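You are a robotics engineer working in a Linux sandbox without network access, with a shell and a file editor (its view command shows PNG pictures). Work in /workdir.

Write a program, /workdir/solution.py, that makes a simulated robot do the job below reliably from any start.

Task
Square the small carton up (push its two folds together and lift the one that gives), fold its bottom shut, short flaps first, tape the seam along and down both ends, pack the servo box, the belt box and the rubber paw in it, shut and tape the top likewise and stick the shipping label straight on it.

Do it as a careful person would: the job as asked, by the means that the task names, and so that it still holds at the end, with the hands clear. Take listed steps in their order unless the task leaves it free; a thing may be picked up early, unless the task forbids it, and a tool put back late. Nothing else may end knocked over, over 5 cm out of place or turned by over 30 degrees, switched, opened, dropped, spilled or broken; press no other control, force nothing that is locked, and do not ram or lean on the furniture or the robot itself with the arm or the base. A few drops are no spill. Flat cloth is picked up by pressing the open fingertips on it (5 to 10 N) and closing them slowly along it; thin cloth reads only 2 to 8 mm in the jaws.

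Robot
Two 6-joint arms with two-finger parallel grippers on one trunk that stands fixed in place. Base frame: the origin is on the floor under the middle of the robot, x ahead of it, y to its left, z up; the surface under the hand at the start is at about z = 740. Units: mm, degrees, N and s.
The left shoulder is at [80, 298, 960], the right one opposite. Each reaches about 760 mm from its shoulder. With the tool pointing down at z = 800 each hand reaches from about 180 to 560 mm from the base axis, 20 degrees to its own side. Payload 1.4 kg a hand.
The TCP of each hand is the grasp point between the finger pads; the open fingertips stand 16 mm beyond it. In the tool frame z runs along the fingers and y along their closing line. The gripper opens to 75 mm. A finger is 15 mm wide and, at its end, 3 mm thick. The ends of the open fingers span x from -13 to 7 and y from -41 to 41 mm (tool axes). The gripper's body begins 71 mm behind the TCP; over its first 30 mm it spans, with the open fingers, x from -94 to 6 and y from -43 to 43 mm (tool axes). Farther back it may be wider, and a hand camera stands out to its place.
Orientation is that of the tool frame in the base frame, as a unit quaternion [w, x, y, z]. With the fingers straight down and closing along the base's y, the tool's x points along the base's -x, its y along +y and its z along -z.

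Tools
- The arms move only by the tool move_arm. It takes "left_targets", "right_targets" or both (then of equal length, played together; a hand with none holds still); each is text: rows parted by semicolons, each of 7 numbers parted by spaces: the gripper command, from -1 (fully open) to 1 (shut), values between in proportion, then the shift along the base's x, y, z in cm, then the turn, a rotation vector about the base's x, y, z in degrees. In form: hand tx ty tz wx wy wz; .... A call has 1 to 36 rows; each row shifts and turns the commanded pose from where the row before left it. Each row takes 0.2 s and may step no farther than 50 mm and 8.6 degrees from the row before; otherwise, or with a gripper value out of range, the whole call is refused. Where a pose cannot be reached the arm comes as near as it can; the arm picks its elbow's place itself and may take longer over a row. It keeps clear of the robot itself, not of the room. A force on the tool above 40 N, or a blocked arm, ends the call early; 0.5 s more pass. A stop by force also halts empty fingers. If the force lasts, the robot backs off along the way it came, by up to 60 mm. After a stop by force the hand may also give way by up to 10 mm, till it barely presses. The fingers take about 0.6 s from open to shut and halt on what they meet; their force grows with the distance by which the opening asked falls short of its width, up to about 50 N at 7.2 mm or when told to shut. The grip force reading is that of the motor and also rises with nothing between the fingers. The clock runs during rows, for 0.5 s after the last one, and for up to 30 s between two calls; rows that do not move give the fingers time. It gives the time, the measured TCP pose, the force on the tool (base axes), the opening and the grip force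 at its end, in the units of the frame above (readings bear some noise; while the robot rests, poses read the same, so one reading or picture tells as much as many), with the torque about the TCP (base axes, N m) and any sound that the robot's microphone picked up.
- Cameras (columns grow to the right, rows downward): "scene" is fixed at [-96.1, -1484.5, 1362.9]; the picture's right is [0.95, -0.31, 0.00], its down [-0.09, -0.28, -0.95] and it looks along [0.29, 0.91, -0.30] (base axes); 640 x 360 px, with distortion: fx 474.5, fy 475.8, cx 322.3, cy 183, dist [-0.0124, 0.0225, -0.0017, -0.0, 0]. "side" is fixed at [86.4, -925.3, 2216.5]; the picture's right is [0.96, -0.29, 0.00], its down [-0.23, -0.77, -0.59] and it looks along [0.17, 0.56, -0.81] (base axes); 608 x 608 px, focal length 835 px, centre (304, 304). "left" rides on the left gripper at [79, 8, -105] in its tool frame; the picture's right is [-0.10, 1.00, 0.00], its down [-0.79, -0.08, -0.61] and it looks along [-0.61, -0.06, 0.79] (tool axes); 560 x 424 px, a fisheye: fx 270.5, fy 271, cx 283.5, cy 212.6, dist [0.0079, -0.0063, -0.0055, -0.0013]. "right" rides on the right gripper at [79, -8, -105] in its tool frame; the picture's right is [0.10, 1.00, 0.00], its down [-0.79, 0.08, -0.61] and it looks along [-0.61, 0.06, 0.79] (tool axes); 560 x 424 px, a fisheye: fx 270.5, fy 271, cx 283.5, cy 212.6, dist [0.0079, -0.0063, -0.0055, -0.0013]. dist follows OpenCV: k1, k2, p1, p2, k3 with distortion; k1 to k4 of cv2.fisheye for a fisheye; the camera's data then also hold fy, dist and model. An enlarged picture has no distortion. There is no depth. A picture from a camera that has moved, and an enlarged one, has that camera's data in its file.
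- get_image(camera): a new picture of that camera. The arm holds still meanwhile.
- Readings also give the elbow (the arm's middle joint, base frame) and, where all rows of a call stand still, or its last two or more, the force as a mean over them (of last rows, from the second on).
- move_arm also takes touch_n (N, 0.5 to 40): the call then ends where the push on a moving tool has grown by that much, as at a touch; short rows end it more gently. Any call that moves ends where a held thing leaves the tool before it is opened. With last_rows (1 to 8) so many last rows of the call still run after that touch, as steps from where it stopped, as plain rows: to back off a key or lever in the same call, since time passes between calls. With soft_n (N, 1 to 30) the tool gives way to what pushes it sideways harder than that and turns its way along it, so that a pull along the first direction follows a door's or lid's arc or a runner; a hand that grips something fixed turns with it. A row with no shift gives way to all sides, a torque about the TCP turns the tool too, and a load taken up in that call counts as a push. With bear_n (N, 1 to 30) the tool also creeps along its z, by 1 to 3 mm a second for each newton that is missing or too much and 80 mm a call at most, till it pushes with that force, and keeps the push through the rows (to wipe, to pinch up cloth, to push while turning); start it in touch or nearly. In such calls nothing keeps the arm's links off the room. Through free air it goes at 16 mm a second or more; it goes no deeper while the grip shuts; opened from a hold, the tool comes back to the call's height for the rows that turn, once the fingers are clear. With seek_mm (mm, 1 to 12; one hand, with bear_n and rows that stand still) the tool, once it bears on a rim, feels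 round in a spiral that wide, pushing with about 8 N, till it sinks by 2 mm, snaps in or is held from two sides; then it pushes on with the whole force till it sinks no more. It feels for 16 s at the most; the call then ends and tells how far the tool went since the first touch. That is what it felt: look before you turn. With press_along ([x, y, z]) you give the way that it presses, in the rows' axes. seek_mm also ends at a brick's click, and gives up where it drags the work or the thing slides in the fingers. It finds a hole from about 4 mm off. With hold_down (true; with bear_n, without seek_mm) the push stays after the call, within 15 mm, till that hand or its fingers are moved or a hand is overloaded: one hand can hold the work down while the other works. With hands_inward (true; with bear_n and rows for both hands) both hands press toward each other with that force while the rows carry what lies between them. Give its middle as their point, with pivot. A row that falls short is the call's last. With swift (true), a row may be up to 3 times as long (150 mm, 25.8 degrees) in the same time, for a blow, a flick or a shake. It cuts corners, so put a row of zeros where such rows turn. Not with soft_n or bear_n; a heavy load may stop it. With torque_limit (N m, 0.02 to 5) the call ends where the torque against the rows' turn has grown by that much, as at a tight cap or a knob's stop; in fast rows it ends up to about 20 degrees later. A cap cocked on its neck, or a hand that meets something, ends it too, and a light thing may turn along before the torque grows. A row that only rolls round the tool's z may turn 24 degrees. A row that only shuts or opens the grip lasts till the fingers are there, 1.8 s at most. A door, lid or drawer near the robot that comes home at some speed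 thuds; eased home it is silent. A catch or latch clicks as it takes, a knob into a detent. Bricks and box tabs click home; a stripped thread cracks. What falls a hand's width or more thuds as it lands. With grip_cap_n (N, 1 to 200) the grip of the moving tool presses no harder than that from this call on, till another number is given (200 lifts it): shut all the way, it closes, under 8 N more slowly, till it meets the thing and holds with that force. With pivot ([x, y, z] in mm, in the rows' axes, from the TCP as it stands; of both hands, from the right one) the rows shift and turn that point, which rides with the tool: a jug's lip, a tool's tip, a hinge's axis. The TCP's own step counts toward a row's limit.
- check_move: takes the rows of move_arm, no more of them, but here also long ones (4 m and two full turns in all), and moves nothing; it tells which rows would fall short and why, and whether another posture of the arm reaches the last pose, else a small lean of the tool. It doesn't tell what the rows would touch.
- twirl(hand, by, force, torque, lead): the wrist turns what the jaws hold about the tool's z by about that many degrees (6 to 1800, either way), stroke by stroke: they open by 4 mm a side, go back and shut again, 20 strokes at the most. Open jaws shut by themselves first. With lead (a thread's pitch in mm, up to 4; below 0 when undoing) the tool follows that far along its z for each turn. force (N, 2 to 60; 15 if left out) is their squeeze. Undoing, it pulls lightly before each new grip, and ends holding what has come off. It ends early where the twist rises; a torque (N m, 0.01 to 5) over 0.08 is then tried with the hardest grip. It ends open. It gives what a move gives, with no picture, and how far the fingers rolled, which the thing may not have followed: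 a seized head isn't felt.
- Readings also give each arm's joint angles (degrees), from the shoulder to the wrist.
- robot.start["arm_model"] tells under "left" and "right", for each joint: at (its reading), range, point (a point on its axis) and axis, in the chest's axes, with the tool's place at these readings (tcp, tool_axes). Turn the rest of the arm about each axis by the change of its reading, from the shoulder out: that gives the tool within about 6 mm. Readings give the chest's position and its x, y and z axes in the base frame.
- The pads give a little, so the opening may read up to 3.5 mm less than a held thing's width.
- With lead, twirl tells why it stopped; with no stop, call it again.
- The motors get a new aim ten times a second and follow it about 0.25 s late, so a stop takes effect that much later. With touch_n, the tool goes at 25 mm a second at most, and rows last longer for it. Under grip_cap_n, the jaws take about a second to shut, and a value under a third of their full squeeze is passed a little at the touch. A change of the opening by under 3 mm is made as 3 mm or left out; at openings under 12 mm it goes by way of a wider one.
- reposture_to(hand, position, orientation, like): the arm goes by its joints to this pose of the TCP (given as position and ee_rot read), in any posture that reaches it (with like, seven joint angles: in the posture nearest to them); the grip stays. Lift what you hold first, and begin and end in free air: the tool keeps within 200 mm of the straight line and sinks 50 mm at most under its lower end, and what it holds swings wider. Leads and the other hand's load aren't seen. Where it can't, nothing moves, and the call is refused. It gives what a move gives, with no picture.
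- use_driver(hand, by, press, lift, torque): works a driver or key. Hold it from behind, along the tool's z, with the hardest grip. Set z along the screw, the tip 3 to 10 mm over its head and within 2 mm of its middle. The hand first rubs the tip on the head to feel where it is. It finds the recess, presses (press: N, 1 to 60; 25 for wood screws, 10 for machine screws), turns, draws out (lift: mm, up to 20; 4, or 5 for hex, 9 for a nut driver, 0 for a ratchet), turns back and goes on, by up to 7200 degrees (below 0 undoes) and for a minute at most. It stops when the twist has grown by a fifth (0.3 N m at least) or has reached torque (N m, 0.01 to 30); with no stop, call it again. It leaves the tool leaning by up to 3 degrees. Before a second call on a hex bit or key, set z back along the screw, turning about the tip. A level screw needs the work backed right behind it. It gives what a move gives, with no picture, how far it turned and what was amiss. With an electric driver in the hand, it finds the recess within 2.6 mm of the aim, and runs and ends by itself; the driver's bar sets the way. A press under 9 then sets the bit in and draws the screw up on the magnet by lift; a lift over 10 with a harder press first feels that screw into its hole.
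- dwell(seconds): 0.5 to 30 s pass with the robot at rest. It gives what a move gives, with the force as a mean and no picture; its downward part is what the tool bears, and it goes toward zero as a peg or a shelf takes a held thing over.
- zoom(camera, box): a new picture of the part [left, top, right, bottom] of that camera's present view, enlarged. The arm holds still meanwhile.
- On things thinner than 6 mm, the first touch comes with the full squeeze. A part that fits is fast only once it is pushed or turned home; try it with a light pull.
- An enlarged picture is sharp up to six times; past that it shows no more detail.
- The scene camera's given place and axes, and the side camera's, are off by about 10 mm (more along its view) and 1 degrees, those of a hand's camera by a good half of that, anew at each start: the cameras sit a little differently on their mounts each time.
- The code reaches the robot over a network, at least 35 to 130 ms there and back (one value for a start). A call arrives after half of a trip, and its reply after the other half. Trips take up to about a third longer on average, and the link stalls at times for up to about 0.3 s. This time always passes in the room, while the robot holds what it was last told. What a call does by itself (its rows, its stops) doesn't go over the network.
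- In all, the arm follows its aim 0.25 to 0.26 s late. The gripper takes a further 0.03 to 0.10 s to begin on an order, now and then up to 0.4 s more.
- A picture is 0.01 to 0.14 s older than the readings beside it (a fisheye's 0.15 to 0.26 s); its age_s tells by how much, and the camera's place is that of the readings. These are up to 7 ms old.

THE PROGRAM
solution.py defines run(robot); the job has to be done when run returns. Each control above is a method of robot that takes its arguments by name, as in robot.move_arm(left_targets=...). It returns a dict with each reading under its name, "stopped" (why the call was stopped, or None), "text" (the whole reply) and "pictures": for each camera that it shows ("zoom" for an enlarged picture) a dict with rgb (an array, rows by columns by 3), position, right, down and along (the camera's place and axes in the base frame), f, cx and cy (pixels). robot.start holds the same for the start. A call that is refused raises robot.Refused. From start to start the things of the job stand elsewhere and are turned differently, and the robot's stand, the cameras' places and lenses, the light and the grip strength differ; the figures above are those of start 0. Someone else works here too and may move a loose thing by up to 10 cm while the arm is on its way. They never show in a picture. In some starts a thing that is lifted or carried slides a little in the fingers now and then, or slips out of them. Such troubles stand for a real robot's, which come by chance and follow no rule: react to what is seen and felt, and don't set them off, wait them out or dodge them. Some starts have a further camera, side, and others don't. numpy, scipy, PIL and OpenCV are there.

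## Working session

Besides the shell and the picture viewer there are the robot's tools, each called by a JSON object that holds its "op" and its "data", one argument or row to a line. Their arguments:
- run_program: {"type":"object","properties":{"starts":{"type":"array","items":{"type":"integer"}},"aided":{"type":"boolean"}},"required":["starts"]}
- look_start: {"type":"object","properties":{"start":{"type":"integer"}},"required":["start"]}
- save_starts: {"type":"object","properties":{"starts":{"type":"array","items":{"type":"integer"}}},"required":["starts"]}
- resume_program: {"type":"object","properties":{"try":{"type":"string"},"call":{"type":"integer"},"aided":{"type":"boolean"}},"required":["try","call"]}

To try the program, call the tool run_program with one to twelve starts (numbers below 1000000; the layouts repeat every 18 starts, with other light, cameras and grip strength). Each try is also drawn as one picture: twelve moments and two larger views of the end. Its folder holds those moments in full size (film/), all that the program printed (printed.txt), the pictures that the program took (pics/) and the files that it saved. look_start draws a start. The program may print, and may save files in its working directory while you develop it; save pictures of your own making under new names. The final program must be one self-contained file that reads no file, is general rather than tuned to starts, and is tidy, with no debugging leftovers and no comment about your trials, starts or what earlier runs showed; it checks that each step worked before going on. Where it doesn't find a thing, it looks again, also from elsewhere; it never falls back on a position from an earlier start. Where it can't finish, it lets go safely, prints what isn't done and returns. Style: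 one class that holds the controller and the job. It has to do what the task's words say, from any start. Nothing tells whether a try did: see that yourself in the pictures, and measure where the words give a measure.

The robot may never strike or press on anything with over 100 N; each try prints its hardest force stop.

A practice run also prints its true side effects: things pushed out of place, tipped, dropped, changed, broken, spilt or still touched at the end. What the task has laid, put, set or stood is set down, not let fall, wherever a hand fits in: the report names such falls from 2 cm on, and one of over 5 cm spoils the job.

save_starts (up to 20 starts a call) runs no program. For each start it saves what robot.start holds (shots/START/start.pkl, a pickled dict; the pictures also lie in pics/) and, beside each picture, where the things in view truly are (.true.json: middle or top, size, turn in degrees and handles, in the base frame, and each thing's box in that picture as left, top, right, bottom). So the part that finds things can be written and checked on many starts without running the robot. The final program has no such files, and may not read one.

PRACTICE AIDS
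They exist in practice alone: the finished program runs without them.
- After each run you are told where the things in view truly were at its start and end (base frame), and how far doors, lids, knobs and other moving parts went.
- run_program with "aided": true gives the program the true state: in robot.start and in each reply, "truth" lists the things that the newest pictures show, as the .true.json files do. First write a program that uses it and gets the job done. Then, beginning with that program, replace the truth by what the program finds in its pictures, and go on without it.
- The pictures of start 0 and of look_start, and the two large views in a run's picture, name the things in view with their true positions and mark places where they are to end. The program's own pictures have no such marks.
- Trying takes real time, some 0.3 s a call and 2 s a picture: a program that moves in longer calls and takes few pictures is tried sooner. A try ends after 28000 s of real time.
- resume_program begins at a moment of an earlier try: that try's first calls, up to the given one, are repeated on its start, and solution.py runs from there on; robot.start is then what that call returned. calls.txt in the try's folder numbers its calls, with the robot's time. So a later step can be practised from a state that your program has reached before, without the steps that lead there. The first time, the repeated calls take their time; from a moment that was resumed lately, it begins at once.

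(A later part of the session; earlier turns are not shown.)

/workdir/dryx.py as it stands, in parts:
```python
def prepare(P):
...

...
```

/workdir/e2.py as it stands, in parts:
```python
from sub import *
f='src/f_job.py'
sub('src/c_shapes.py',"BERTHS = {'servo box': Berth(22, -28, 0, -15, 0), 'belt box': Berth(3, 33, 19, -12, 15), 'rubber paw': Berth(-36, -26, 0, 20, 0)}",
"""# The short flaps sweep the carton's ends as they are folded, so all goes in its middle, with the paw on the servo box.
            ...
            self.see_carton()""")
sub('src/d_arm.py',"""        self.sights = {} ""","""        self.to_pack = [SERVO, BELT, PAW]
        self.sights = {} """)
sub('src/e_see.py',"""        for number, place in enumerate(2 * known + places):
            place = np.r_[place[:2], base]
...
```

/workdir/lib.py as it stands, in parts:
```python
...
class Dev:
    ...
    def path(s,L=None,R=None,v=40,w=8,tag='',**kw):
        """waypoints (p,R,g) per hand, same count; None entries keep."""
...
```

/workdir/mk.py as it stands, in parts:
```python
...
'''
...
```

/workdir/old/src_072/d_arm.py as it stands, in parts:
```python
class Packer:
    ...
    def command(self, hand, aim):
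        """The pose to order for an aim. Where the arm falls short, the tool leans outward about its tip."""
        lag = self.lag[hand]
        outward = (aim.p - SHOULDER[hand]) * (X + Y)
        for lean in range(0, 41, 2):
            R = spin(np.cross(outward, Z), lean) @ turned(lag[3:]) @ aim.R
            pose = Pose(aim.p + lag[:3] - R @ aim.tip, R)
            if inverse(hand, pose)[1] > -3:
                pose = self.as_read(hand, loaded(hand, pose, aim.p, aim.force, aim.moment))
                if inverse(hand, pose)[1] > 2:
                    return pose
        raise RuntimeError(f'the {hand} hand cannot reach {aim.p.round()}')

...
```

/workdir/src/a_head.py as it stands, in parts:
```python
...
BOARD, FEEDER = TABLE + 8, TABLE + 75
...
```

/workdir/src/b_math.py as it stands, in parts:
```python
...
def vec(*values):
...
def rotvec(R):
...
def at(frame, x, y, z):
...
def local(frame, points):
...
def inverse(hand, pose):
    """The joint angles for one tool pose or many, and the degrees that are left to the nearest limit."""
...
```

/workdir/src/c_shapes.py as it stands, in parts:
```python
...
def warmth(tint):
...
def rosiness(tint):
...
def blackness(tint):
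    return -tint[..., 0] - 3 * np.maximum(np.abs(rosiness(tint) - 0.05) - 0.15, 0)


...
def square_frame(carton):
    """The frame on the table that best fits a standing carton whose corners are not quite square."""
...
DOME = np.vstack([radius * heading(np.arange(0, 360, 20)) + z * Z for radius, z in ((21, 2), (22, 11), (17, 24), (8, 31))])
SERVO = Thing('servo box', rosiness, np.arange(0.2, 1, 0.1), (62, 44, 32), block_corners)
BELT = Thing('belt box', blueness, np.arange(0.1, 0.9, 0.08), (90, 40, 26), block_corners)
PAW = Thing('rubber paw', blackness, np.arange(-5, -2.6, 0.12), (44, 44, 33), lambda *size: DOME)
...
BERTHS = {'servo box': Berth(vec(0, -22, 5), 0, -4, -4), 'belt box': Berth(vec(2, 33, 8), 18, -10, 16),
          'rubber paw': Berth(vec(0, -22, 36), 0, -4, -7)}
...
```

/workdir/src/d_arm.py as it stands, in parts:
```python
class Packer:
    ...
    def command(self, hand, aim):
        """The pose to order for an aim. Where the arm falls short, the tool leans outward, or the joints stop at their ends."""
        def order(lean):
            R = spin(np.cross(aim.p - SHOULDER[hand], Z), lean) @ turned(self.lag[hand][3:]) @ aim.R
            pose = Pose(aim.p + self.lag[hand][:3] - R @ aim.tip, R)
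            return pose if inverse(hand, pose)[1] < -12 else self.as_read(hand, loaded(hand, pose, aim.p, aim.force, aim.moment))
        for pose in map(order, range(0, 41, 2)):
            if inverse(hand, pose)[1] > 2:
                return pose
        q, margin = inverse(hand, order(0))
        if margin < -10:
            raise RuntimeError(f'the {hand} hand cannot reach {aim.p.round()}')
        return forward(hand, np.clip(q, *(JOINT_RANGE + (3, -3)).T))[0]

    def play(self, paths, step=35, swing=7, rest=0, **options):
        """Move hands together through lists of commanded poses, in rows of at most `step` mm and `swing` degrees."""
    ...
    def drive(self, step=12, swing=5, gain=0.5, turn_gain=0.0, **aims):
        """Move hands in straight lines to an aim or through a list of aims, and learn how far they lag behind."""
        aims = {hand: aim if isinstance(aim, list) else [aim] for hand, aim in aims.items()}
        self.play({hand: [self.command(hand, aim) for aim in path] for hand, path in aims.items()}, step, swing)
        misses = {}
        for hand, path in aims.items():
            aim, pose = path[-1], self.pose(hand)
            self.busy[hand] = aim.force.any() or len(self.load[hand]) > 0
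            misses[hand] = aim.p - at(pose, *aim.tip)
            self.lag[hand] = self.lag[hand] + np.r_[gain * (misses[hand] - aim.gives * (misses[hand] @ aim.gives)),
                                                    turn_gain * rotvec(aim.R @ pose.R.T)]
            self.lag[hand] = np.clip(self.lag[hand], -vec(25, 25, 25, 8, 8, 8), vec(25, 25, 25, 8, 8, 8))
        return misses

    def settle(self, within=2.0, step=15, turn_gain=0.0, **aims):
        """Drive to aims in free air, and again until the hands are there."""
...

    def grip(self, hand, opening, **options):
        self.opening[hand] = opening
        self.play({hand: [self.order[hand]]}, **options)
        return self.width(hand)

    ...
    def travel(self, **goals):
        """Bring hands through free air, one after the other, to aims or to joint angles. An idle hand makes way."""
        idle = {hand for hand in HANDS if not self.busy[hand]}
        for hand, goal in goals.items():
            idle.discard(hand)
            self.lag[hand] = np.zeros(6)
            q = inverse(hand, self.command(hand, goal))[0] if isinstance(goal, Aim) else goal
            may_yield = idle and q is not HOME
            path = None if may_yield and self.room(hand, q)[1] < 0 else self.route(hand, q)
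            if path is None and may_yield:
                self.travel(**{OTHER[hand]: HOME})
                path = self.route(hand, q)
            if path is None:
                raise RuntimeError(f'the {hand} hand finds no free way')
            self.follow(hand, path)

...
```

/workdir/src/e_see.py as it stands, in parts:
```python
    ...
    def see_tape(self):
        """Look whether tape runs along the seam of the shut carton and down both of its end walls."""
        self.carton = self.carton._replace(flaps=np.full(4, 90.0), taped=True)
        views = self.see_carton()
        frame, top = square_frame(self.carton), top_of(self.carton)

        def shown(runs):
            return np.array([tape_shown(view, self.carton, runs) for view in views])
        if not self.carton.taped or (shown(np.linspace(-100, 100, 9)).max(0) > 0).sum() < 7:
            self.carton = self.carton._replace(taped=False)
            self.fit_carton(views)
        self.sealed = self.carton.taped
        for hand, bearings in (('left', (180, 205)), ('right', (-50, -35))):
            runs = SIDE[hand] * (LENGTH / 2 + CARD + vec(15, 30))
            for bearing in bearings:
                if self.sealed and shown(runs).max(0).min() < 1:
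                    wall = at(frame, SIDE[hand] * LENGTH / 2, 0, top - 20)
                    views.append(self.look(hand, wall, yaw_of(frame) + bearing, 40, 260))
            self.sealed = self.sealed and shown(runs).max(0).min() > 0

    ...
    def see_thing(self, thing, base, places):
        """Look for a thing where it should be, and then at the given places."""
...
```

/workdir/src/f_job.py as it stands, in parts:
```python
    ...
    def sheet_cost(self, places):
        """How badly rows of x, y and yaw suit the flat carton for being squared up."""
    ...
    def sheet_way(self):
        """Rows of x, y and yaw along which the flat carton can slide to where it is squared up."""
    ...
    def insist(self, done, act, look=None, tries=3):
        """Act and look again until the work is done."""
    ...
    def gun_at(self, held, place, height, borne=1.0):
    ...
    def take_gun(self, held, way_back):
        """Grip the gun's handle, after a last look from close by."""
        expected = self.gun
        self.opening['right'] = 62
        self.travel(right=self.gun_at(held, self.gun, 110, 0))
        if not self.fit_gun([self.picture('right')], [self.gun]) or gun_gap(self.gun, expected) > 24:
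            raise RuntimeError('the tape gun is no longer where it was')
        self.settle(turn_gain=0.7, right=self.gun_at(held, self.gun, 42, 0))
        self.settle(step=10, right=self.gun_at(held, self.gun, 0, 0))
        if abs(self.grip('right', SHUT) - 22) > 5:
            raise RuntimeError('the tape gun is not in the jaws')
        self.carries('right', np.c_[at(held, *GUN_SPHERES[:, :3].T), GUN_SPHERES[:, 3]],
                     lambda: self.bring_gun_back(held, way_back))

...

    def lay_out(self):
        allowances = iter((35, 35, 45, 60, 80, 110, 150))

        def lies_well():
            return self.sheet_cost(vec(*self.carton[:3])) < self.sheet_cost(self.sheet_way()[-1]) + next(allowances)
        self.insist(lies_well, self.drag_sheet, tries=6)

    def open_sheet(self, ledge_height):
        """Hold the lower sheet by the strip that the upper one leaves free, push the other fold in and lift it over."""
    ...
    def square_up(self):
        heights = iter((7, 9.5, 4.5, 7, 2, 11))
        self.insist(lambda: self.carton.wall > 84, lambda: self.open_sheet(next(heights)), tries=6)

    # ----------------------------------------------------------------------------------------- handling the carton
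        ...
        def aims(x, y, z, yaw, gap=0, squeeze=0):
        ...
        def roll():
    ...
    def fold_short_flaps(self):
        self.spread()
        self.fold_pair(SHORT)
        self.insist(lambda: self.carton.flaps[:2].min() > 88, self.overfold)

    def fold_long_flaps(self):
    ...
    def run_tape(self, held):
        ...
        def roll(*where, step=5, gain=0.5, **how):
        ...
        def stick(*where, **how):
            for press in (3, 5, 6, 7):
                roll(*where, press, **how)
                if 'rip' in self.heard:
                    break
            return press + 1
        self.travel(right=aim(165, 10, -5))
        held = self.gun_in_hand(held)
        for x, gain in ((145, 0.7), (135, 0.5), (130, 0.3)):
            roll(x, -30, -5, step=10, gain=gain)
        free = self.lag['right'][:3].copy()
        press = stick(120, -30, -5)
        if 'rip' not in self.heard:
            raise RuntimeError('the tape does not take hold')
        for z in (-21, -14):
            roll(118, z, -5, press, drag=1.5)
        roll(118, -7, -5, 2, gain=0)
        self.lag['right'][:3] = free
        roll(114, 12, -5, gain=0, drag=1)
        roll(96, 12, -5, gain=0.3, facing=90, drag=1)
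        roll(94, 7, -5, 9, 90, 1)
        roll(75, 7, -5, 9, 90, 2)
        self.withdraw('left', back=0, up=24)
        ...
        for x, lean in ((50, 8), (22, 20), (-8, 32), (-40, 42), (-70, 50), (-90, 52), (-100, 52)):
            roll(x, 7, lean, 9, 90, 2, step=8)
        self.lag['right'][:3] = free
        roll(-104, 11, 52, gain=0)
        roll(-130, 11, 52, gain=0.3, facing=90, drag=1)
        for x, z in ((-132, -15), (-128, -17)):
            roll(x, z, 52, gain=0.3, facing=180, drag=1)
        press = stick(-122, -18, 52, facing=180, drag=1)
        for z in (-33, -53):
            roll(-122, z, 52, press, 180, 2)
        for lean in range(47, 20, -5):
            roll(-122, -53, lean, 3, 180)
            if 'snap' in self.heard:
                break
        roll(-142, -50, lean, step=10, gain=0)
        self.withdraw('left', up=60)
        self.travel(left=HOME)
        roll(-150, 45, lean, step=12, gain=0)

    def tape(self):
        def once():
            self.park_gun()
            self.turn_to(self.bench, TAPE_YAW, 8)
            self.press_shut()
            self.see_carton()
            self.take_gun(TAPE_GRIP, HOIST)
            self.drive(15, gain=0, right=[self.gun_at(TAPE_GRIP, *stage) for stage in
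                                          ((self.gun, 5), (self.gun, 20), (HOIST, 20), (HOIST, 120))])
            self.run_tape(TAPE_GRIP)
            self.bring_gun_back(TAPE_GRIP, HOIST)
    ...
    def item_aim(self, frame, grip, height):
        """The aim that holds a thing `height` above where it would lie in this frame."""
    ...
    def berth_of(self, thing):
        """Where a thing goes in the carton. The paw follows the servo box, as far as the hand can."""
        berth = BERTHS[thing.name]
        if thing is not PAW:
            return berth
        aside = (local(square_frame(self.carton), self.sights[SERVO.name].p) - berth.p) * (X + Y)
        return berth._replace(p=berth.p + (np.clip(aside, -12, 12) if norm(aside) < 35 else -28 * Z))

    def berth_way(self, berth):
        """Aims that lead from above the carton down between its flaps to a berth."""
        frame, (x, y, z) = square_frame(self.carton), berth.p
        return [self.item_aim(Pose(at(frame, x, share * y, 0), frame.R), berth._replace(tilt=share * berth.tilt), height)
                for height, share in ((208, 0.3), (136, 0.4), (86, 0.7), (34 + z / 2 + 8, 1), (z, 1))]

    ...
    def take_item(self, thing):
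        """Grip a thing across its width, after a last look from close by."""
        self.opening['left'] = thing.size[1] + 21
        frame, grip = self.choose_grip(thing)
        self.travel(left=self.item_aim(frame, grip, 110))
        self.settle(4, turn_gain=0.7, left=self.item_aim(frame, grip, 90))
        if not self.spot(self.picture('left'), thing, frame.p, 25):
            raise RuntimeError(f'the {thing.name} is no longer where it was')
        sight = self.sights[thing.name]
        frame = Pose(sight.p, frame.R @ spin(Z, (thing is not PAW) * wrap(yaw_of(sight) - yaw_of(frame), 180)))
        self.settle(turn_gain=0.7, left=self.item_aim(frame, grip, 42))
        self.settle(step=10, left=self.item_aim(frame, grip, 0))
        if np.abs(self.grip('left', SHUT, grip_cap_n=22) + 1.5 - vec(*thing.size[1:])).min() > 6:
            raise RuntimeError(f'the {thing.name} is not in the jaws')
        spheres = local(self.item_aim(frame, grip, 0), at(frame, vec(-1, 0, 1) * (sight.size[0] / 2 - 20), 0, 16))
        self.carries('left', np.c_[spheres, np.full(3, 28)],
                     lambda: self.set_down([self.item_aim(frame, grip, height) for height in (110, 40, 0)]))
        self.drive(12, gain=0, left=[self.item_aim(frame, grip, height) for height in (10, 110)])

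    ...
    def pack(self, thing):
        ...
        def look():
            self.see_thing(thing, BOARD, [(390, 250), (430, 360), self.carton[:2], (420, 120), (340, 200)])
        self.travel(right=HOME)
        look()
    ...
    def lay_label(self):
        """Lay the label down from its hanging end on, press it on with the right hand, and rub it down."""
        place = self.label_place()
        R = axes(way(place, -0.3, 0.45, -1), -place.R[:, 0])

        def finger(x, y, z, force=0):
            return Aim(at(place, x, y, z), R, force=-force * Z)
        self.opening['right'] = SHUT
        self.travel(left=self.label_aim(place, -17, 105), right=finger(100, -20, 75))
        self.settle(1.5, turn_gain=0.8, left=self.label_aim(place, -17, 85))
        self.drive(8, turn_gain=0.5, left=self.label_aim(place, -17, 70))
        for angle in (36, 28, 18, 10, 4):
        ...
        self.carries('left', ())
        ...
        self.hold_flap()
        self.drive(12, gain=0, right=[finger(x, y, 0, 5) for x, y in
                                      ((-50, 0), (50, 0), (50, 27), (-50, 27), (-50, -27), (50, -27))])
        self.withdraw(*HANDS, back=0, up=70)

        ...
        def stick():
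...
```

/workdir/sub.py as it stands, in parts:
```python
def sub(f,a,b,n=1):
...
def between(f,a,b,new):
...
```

```bash
cd /workdir && cat sub.py && cat > e.py <<'E'
from sub import *
sub('c_shapes.py','''    return -tint[..., 0] - 3 * np.maximum(np.abs(rosiness(tint) - 0.05) - 0.15, 0)''',
'''    return -tint[..., 0] - 3 * np.maximum(np.abs(rosiness(tint) - 0.05) - 0.15, 0) - 2 * np.maximum(warmth(tint) + 0.2, 0)''')
sub('c_shapes.py',"rosiness, np.arange(0.2, 1, 0.1),","rosiness, np.geomspace(0.08, 0.9, 12),")
sub('d_arm.py','''        """The pose to order for an aim. Where the arm falls short, the tool leans outward, or the joints stop at their ends."""
''','''        """The pose to order for an aim, and whether it is turned as asked.

        Where the arm falls short, the tool leans outward, or else the joints stop at their ends.
        """
''')
sub('d_arm.py','''        for pose in map(order, range(0, 41, 2)):
            if inverse(hand, pose)[1] > 2:
                return pose
''','''        for lean in range(0, 41, 2):
            pose = order(lean)
            if inverse(hand, pose)[1] > 2:
                return pose, lean == 0
''')
sub('d_arm.py',"(3, -3)).T))[0]\n","(3, -3)).T))[0], False\n")
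sub('d_arm.py','''        self.play({hand: [self.command(hand, aim) for aim in path] for hand, path in aims.items()}, step, swing)
''','''        commands = {hand: [self.command(hand, aim) for aim in path] for hand, path in aims.items()}
        self.play({hand: [pose for pose, _ in path] for hand, path in commands.items()}, step, swing)
''')
sub('d_arm.py',"aim, pose = path[-1], self.pose(hand)","aim, pose, as_asked = path[-1], self.pose(hand), commands[hand][-1][1]")
sub('d_arm.py',"turn_gain * rotvec(aim.R @ pose.R.T)]","turn_gain * as_asked * rotvec(aim.R @ pose.R.T)]")
sub('d_arm.py',"inverse(hand, self.command(hand, goal))[0]","inverse(hand, self.command(hand, goal)[0])[0]")
sub('d_arm.py','''    def grip(self, hand, opening, **options):''','''    def lower(self, hand, aims):
        """Bring open fingers down round a thing in short steps, and give up if they land on it."""
        for aim in aims:
            if self.drive(10, **{hand: aim})[hand][2] < -7:
                raise RuntimeError(f'the {hand} hand comes down on something')

    def grip(self, hand, opening, **options):''')
sub('f_job.py','''        self.settle(step=10, right=self.gun_at(held, self.gun, 0, 0))
''','''        self.lower('right', [self.gun_at(held, self.gun, height, 0) for height in (24, 12)])
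        self.settle(step=10, right=self.gun_at(held, self.gun, 0, 0))
''')
sub('f_job.py','''        self.settle(step=10, left=self.item_aim(frame, grip, 0))
''','''        self.lower('left', [self.item_aim(frame, grip, height) for height in (10, 0)])
''')
sub('f_job.py','''            roll(x, -30, -5, step=10, gain=gain)''','''            roll(x, -39, -5, step=10, gain=gain)''')
sub('f_job.py',"stick(120, -30, -5)","stick(120, -39, -5)")
sub('f_job.py',"for z in (-21, -14):","for z in (-30, -21, -14):")
sub('f_job.py',"for z in (-33, -53):","for z in (-31, -44):")
sub('f_job.py',"roll(-122, -53, lean, 3, 180)","roll(-122, -44, lean, 3, 180)")
sub('f_job.py',"roll(-142, -50, lean","roll(-142, -41, lean")
sub('e_see.py',"vec(15, 30))","vec(22, 34))")
sub('f_job.py','''        self.insist(lambda: self.carton.flaps[:2].min() > 88, self.overfold)
''','''        least = iter((88, 86, 76, 70))
        self.insist(lambda: self.carton.flaps[:2].min() > next(least), self.overfold)
''')
between('f_job.py','''        """Where a thing goes in the carton. The paw''','''    def berth_way(''','''        """Where a thing goes in the carton. The paw goes on the servo box, or beside it if that lies too far off."""
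        berth = BERTHS[thing.name]
        if thing is not PAW:
            return berth
        aside = (local(square_frame(self.carton), self.sights[SERVO.name].p) - berth.p) * (X + Y)
        if abs(aside[0]) < 32:
            return berth._replace(p=berth.p + np.clip(aside, -12, 12))
        x = -np.sign(aside[0]) * max(56 - abs(aside[0]), 0)
        return berth._replace(p=berth.p + (x, 0, -28), lean=berth.lean - x / 3)

''')
sub('f_job.py','''            self.see_thing(thing, BOARD, [(390, 250), (430, 360), self.carton[:2], (420, 120), (340, 200)])
''','''            inside = at(square_frame(self.carton), vec(0, -60, 40), 0, 0)[:, :2]
            self.see_thing(thing, BOARD, [(390, 280), (420, 370), (380, 190), *inside, (400, 450), (460, 230), (340, 120)])
''')
sub('f_job.py','''        self.drive(12, gain=0, right=[finger(x, y, 0, 5) for x, y in
                                      ((-50, 0), (50, 0), (50, 27), (-50, 27), (-50, -27), (50, -27))])
''','''        strokes = [(-50, 0, 0, 5), (50, 0, 0, 5)]
        for y in (17, -25):
            strokes += [(50, y, 18), (-50, y, 18), (-50, y, 0, 5), (50, y, 0, 5)]
        self.drive(12, gain=0, right=[finger(*where) for where in strokes])
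''')
E
python3 e.py && grep -n "command(" src/*.py dry*.py dev*.py | cut -c1-140; python3 dry.py 425 -70 | tail -22 | cut -c1-150
```

```text
def sub(f,a,b,n=1):
    f='/workdir/'+f; s=open(f).read(); assert s.count(a)>=1,(f,a); assert n==0 or s.count(a)==1,('many',f,a); open(f,'w').write(s.replace(a,b))
def between(f,a,b,new):
    f='/workdir/'+f; s=open(f).read(); i=s.index(a); j=s.index(b,i+1) if b else len(s); open(f,'w').write(s[:i]+new+s[j:])
1 lay the tape gun ready 7 calls 20 s 2 pics 
2 lay the flat carton out 8 calls 27 s 2 pics 
3 square the carton up 18 calls 46 s 3 pics 
4 stand it on its top 22 calls 51 s 4 pics rlean -4
5 turn the carton to shut its bottom 8 calls 21 s 2 pics rlean -4
6 fold the short flaps of the bottom 62 calls 131 s 6 pics rlean -14
7 fold the long flaps of the bottom 33 calls 66 s 4 pics 
8 tape the bottom 59 calls 128 s 6 pics 
9 tip the carton over 33 calls 66 s 4 pics rlean -6
10 stand it on its bottom 8 calls 22 s 2 pics 
11 turn it for packing 8 calls 17 s 2 pics 
12 pack the servo box, the belt box and the rubber paw 53 calls 131 s 16 pics llean -6
13 turn the carton to shut its top 8 calls 18 s 2 pics 
14 fold the short flaps of the top 61 calls 127 s 6 pics rlean -4
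15 fold the long flaps of the top 32 calls 63 s 4 pics 
16 tape the top 59 calls 132 s 6 pics 
17 stick the label on 45 calls 114 s 6 pics arms 3
18 put the tape gun back 7 calls 23 s 2 pics 
[425. -70.] 4:rlean -4 | 5:rlean -4 | 6:rlean -14 | 9:rlean -6 | 12:llean -6 | 14:rlean -4 | 17:arms 3Traceback (most recent call last):
  File "/workdir/e.py", line 2, in <module>
    sub('c_shapes.py','''    return -tint[..., 0] - 3 * np.maximum(np.abs(rosiness(tint) - 0.05) - 0.15, 0)''',
    ~~~^^^^^^^^^^^^^^^^^^^^^^^^^^^^^^^^^^^^^^^^^^^^^^^^^^^^^^^^^^^^^^^^^^^^^^^^^^^^^^^^^^^^^^^^^^^^^^^^^^^^^^^^
    '''    return -tint[..., 0] - 3 * np.maximum(np.abs(rosiness(tint) - 0.05) - 0.15, 0) - 2 * np.maximum(warmth(tint) + 0.2, 0)''')
    ^^^^^^^^^^^^^^^^^^^^^^^^^^^^^^^^^^^^^^^^^^^^^^^^^^^^^^^^^^^^^^^^^^^^^^^^^^^^^^^^^^^^^^^^^^^^^^^^^^^^^^^^^^^^^^^^^^^^^^^^^^^^^^^^^
  File "/workdir/sub.py", line 2, in sub
    f='/workdir/'+f; s=open(f).read(); assert s.count(a)>=1,(f,a); assert n==0 or s.count(a)==1,('many',f,a); open(f,'w').write(s.replace(a,b))
                       ~~~~^^^
FileNotFoundError: [Errno 2] No such file or directory: '/workdir/c_shapes.py'
```

```bash
cd /workdir && sed -i "s#f='/workdir/'+f;#f='/workdir/'+('src/' if f[1]=='_' else '')+f;#" sub.py && python3 e.py && grep -n "command(" src/*.py dry*.py dev*.py | cut -c1-140; python3 dry.py 425 -70 | tail -1 | cut -c1-150
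```

```text
src/d_arm.py:51:    def command(self, hand, aim):
src/d_arm.py:114:        commands = {hand: [self.command(hand, aim) for aim in path] for hand, path in aims.items()}
src/d_arm.py:184:            q = inverse(hand, self.command(hand, goal)[0])[0] if isinstance(goal, Aim) else goal
dry.py:31:            s.play({h:[s.command(h,a)] for h,a in zip(aims,row)},step,swing); s.robot.n-=1; s.robot.rows-=2.5Traceback (most recent call last):
  File "/workdir/dry.py", line 77, in <module>
    else: go(setup(tuple(map(float,sys.argv[1:3])) or (415,-70)),len(sys.argv)<4,list(map(int,sys.argv[3:])))
          ~~^^^^^^^^^^^^^^^^^^^^^^^^^^^^^^^^^^^^^^^^^^^^^^^^^^^^^^^^^^^^^^^^^^^^^^^^^^^^^^^^^^^^^^^^^^^^^^^^^
  File "/workdir/dry.py", line 61, in go
    try: step()
         ~~~~^^
  File "src", line 1485, in park_gun
  File "src", line 1481, in move_gun
  File "/workdir/dry.py", line 47, in insist
    act(); (look or s.see_carton)()
    ~~~^^
  File "src", line 1481, in <lambda>
  File "src", line 1470, in shift_gun
  File "src", line 1419, in take_gun
  File "src", line 842, in settle
  File "/workdir/dry.py", line 31, in drive
    s.play({h:[s.command(h,a)] for h,a in zip(aims,row)},step,swing); s.robot.n-=1; s.robot.rows-=2.5
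    ~~~~~~^^^^^^^^^^^^^^^^^^^^^^^^^^^^^^^^^^^^^^^^^^^^^^^^^^^^^^^^^^
  File "/workdir/dry.py", line 26, in play
    super().play(paths,*a,**k)
    ~~~~~~~~~~~~^^^^^^^^^^^^^^
  File "src", line 786, in play
AttributeError: 'tuple' object has no attribute 'p'
```

```bash
cd /workdir && sed -i 's/\[s.command(h,a)\]/[s.command(h,a)[0]]/' dry.py && cat > e.py <<'E'
from sub import *
sub('f_job.py','''        heights = iter((7, 9.5, 4.5, 7, 2, 11))
        self.insist(lambda: self.carton.wall > 84, lambda: self.open_sheet(next(heights)), tries=6)
''','''        def once():
            if self.sheet_misfit() > 150:
                self.lay_out()
            self.open_sheet(next(heights))
        heights = iter((7, 9.5, 4.5, 7, 2, 11))
        self.insist(lambda: self.carton.wall > 84, once, tries=6)
''')
sub('f_job.py','''    def lay_out(self):
        allowances = iter((35, 35, 45, 60, 80, 110, 150))

        def lies_well():
            return self.sheet_cost(vec(*self.carton[:3])) < self.sheet_cost(self.sheet_way()[-1]) + next(allowances)
        self.insist(lies_well, self.drag_sheet, tries=6)
''','''    def sheet_misfit(self):
        """How much worse the carton lies than it could, as long as it is flat."""
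        return (self.sheet_cost(vec(*self.carton[:3])) - self.sheet_cost(self.sheet_way()[-1])) * (self.carton.wall < 10)

    def lay_out(self):
        allowances = iter((35, 35, 45, 60, 80, 110, 150))
        self.insist(lambda: self.sheet_misfit() < next(allowances), self.drag_sheet, tries=6)
''')
E
python3 e.py; python3 dry.py 425 -70 | tail -1 | cut -c1-150; sed -n 1,137p src/e_see.py
```

```text
[425. -70.] 4:rlean -4 | 5:rlean -4 | 6:rlean -14 | 9:rlean -6 | 12:llean -6 | 14:rlean -4 | 17:arms 3
    def climb(self, score, guess, spread, rounds, first=100):
        """Search around a guess for the numbers with the best score, narrowing in on the best of each round."""
        scatter = np.diag(np.square(spread))
        for size in [first] + [100] * (rounds - 1):
            tries = self.random.multivariate_normal(guess, scatter, size, check_valid='ignore')
            best = tries[np.argsort(-score(tries))[:12]]
            if size > 100:
                guess, scatter = best[0], scatter * (30 / size) ** (2 / 3)
                continue
            scatter = 0.55 * scatter + 0.45 * (best - guess).T @ (best - guess) / len(best)
            guess = best.mean(0)
        return guess

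    def colours(self, views, test):
        return [cv2.GaussianBlur(np.where(view.clear > 0, test(view.tint - self.wood[view.hand]), 0).astype(np.float32),
                                 (0, 0), 2) for view in views]

    def fine_fit(self, views, shape, guess, spread):
        """Where, near a guess, a shape's edges lie on the views' edges, and how well from 0 to 1."""
        found, spread = guess, np.array(spread, float)
        for blur, share in ((4, 1), (2, 0.4), (1, 0.15)):
            score = edge_score(views, blurred_edges(views, blur), shape, found)[0]
            found = self.climb(lambda tries: np.log(score(tries) + 1e-6)
                               - 0.003 * np.square((tries - guess) / (spread + 1e-6)).sum(-1), found, share * spread, 8)
        return found, score(found[None])[0]

    def table_tints(self, views):
        """Learn the table's tint in each camera, and return the table top as all views agree on it."""
        cells = stack(MAP_X[:, None], MAP_Y, TABLE)
        layers = []
        for hand in HANDS:
            seen = []
            for view in (view for view in views if view.hand == hand):
                uv = project(view, cells)
                steep = (sample(view.clear, uv) == 255) & (unit(view.p - cells)[..., 2] > 0.4)
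                seen.append(np.ma.array(sample(view.tint, uv), mask=np.repeat(~steep[..., None], 3, -1)))
            tints = np.ma.median(np.ma.array(seen), 0)[:, :, 1:].compressed().reshape(-1, 2)
            warm = tints[tints.sum(1) > np.percentile(tints.sum(1), 40)]
            self.wood[hand] = np.r_[0, np.median(warm, 0)]
            for _ in range(8):
                self.wood[hand][1:] = tints[norm(tints - self.wood[hand][1:]) < 0.05].mean(0)
            layers += [layer - self.wood[hand] for layer in seen]
        return np.ma.median(np.ma.array(layers), 0).filled(-1)

    def map_table(self, tints):
        """From the table's tints, map how far each place is from its near and right edges and from what stands on it."""
        cells = stack(MAP_X[:, None], MAP_Y, TABLE)
        bare = (norm(tints[..., 1:]) < 0.09) | (looks_card(tints) > 0) & (tints[..., 1] > -0.5)

        def inside(corner, points):
            return local(on_table(*corner), points)[..., :2].min(-1)

        def cover(corners):
            return np.array([(np.clip(inside(corner, cells[::2, ::2]), -5, 5) * (bare[::2, ::2] - 0.4)).sum() for corner in corners])
        self.edge_room = inside(self.climb(cover, vec(270, -650, 0), [60, 80, 4], 10), cells).astype(np.float32)
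        gun = cdist(cells.reshape(-1, 3), at(gun_frame(*self.gun), *GUN_SPHERES[:, :2].T, 0)) < GUN_SPHERES[:, 3] + 45
        things = (self.edge_room > 15) & ~bare & ~gun.any(1).reshape(bare.shape)
        things = cv2.morphologyEx(things.astype(np.uint8), cv2.MORPH_OPEN, np.ones((3, 3)))
        self.free_room = distances(1 - things) - distances(things)

    def find_leaflet(self, points):
        """The leaflet that leans behind the work, as a box: the plane on which most of the raised features lie."""
        points = points[(points[:, 2] > TABLE + 35) & (points[:, 2] < TABLE + 280) & (np.abs(points[:, 0] - 750) < 250)]
        turns = grid(np.arange(-40, 41), np.arange(25, 48))
        normals = mix(-heading(turns[:, 0]), Z, turns[:, 1])
        depths = np.sort(normals @ points.T, axis=1)
        counts = np.array([np.searchsorted(row, row + 6) - np.arange(len(row)) for row in depths])
        best, first = np.unravel_index(counts.argmax(), counts.shape)
        R = axes(normals[best], Y)
        on_it = (points @ R)[np.abs(points @ normals[best] - depths[best, first] - 3) < 4]
        low, high = np.percentile(on_it[:, 0], (3, 97))
        return Box(R @ vec((low + high) / 2, np.median(on_it[:, 1]), np.median(on_it[:, 2]) - 50), R,
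                   vec((high - low) / 2 + 70, 230, 50))

    def scan_flaps(self, views, shape, numbers, expected):
        """Try each flap at every angle. A flap that the views say little about stays as expected."""
        maps = blurred_edges(views, 1.5)

        def evidence(guess):
            score, count = edge_score(views, maps, shape, guess)
            return count * (score(guess[None])[0] - 0.13) - np.minimum(np.abs(guess[4:] - expected) / 6, 3).sum()
        for flap in LONG + SHORT:
            angles = np.arange(-70 if flap in LONG else -25, 111, 5)
            tries = np.tile(numbers, (1 + len(angles), 1))
            tries[1:, 4 + flap] = angles
            numbers = max(tries, key=evidence)
        return numbers

    def fit_parts(self, views, carton):
        """The carton as it fits best near a guess, and its score, which is low if any one view disagrees."""
        shape, guess = carton_shape(carton), carton_numbers(carton)
        for _ in range(3):
            found, score = self.fine_fit(views, shape, guess, leeway(carton))
            guess = found if carton.lying or carton.taped else self.scan_flaps(views, shape, found, carton.flaps)
            if np.abs(guess - found).max() < 8:
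                break
        each = [edge_score([view], blurred_edges([view], 1), shape, found) for view in views]
        return (Carton(*found[:4], found[4:], *carton[5:]),
                min([score] + [1.5 * own(found[None])[0] for own, count in each if count > 60]))

    def search_carton(self, views, brown, carton, reach):
        """The carton at the best of several likely places, about `reach` around a guess."""
        shape, guess, spread = carton_shape(carton), carton_numbers(carton), leeway(carton) * (np.arange(8) < 4)
        edges, colour = edge_score(views, blurred_edges(views, 4), shape, guess)[0], colour_score(views, brown, shape, guess)
        tries = guess + self.random.normal(size=(reach // 4, 500, 8)) * spread * np.r_[np.full(3, reach / 12), np.full(5, 1.8)]
        scores = np.concatenate([edges(batch) * np.maximum(colour(batch), 0) ** 2 for batch in tries])
        seeds = distinct(np.concatenate(tries)[np.argsort(-scores)[:200]], (20, 20, 9, 9))
        fits = [self.fine_fit(views, shape, seed, spread) for seed in seeds[:2 + reach // 12]]
        return Carton(*max(fits, key=lambda fit: fit[1])[0][:4], *carton[4:])

    def fit_carton(self, views, search=True):
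        """Fit the carton to views: as expected, around that, far around, and as last seen. Returns the score."""
        brown = self.colours(views, looks_brown)
        for view, image in zip(views, brown):
            view.edges = {0: np.array(edge_maps(view)) * cv2.dilate(np.float32(image > 0), np.ones((7, 7)))}
        found, score = self.fit_parts(views, self.carton)
        for guess, reach, enough in ((self.carton, 20, 0.33), (self.carton, 60, 0.25), (self.last_seen or self.carton, 60, 0.23)):
            if search and score < enough:
                other = self.search_carton(views, brown, guess, reach)
                if norm((carton_numbers(other) - carton_numbers(found))[:4]) > 5:
                    other, other_score = self.fit_parts(views, other)
                    found, score = (other, other_score) if other_score > (1 + reach / 500) * score else (found, score)
        if score > SURE:
            self.carton = self.last_seen = found
        return score

    def see_carton(self):
        """Look at the carton with the free hands, and from other sides if that leaves doubt. Returns the views."""
        box, hands = carton_box(self.carton), [hand for hand in HANDS if not self.busy[hand]]
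        for swing, distance in ((0, 380), (30, 420), (-25, 440), (10, 400)):
            for hand in hands:
                self.face(hand, at(box, 0, 0, 0.4 * box.half[2]), SIDE[hand] * (swing - 132), 55, distance)
            views = [self.picture(hand) for hand in hands]
            if self.fit_carton(views) > SURE:
                return views
        raise RuntimeError('the carton is not to be seen')
```

```bash
cd /workdir && wc -l src/*.py && python3 mk.py && python3 dry.py 425 -70 2>&1 | tail -5 && ls runs | tail -3
```

```text
    85 src/a_head.py
   299 src/b_math.py
   329 src/c_shapes.py
   310 src/d_arm.py
   254 src/e_see.py
   788 src/f_job.py
  2065 total
15 fold the long flaps of the top 32 calls 63 s 4 pics 
16 tape the top 62 calls 133 s 6 pics 
17 stick the label on 45 calls 119 s 6 pics arms 3
18 put the tape gun back 9 calls 24 s 2 pics 
[425. -70.] 4:rlean -4 | 5:rlean -4 | 6:rlean -14 | 9:rlean -6 | 12:llean -6 | 14:rlean -4 | 17:arms 3
083_start66
083_start69
083_start71
```

{"op": "run_program", "data": {
  "starts": [72],
  "aided": true
}}

```text
start 72: the program ran to its end; ended at 1646 s after 819 calls; force stops 0; side effects: none; picture: runs/084_start72/film.png
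truly, at the start (base frame, mm): small carton middle [419.0, -71.0, 742.0], turned -84.0 degrees; servo box middle [389.0, 236.0, 764.0], turned 114.0 degrees; small carton inside top [377.0, -75.0, 818.0], turned -84.0 degrees; belt box middle [294.0, 255.0, 761.0], turned 109.0 degrees; rubber paw middle [350.0, 333.0, 764.0], turned -69.0 degrees; shipping label middle [541.0, 209.0, 815.0], turned -98.0 degrees; small carton left bottom flap middle [334.0, -45.0, 748.0], turned to 0.0 degrees (shut 90.0, open 0.0); small carton front bottom flap middle [333.0, -80.0, 742.0], turned to 0.0 degrees (shut 90.0, open 0.0); order board middle [335.0, 271.0, 744.0], turned 111.0 degrees; small carton left wall middle [416.0, -36.0, 748.0], turned to 2.0 degrees (shut 90.0, open 0.0); small carton back bottom flap middle [348.0, -229.0, 751.0], turned to 0.0 degrees (shut 90.0, open 0.0); small carton left top flap middle [498.0, -28.0, 748.0], turned to 0.0 degrees (shut 90.0, open 0.0); small carton right bottom flap middle [356.0, -264.0, 744.0], turned to -0.0 degrees (shut 90.0, open 0.0); small carton back wall middle [434.0, -221.0, 751.0], turned to 178.0 degrees (shut 90.0, open 0.0); small carton front top flap middle [505.0, -63.0, 742.0], turned to 0.0 degrees (shut 90.0, open 0.0); small carton right wall middle [438.0, -256.0, 744.0], turned to 2.0 degrees (shut 90.0, open 0.0)
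truly, at the end (base frame, mm): small carton middle [475.0, -16.0, 790.0], turned -46.0 degrees; small carton inside top [420.0, -70.0, 748.0], turned -46.0 degrees; belt box middle [448.0, -46.0, 760.0], turned -45.0 degrees; rubber paw middle [413.0, -84.0, 792.0], turned 140.0 degrees; shipping label middle [403.0, -96.0, 840.0], turned -135.0 degrees; small carton left top flap middle [372.0, -18.0, 828.0], turned to 98.7 degrees (shut 90.0, open 0.0); small carton front top flap middle [448.0, -43.0, 838.0], turned to 90.5 degrees (shut 90.0, open 0.0); small carton back top flap middle [397.0, -101.0, 838.0], turned to 90.1 degrees (shut 90.0, open 0.0); small carton left wall middle [344.0, 8.0, 790.0], turned to 87.4 degrees (shut 90.0, open 0.0); small carton right top flap middle [473.0, -126.0, 829.0], turned to 98.2 degrees (shut 90.0, open 0.0); small carton back wall middle [370.0, -128.0, 790.0], turned to 92.6 degrees (shut 90.0, open 0.0); small carton left bottom flap middle [372.0, -18.0, 745.0], turned to 89.7 degrees (shut 90.0, open 0.0); red tape gun middle [399.0, -502.0, 769.0], turned 8.0 degrees; small carton front bottom flap middle [448.0, -43.0, 742.0], turned to 90.0 degrees (shut 90.0, open 0.0); small carton back bottom flap middle [397.0, -101.0, 742.0], turned to 90.0 degrees (shut 90.0, open 0.0); small carton right wall middle [501.0, -152.0, 790.0], turned to 87.4 degrees (shut 90.0, open 0.0)
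truly, parts that move: small carton left bottom flap turns from 90 (shut) to 0 (open) degrees: 0 at the start, 0 to 169.9 on the way, 89.7 at the end; small carton front bottom flap turns from 90 (shut) to 0 (open) degrees: 0 at the start, -20.2 to 90.5 on the way, 90 at the end; small carton left wall turns from 90 (shut) to 0 (open) degrees: 2 at the start, 2 to 135 on the way, 87.4 at the end; small carton back bottom flap turns from 90 (shut) to 0 (open) degrees: 0 at the start, -15.2 to 90.5 on the way, 90 at the end; small carton left top flap turns from 90 (shut) to 0 (open) degrees: 0 at the start, 0 to 169.3 on the way, 98.7 at the end; small carton right bottom flap turns from 90 (shut) to 0 (open) degrees: -0 at the start, -1.7 to 166.9 on the way, 89.7 at the end; small carton back wall turns from 90 (shut) to 0 (open) degrees: 178 at the start, 45 to 178 on the way, 92.6 at the end; small carton front top flap turns from 90 (shut) to 0 (open) degrees: 0 at the start, -16.2 to 90.5 on the way, 90.5 at the end
The carton is packed, taped and labelled.
```

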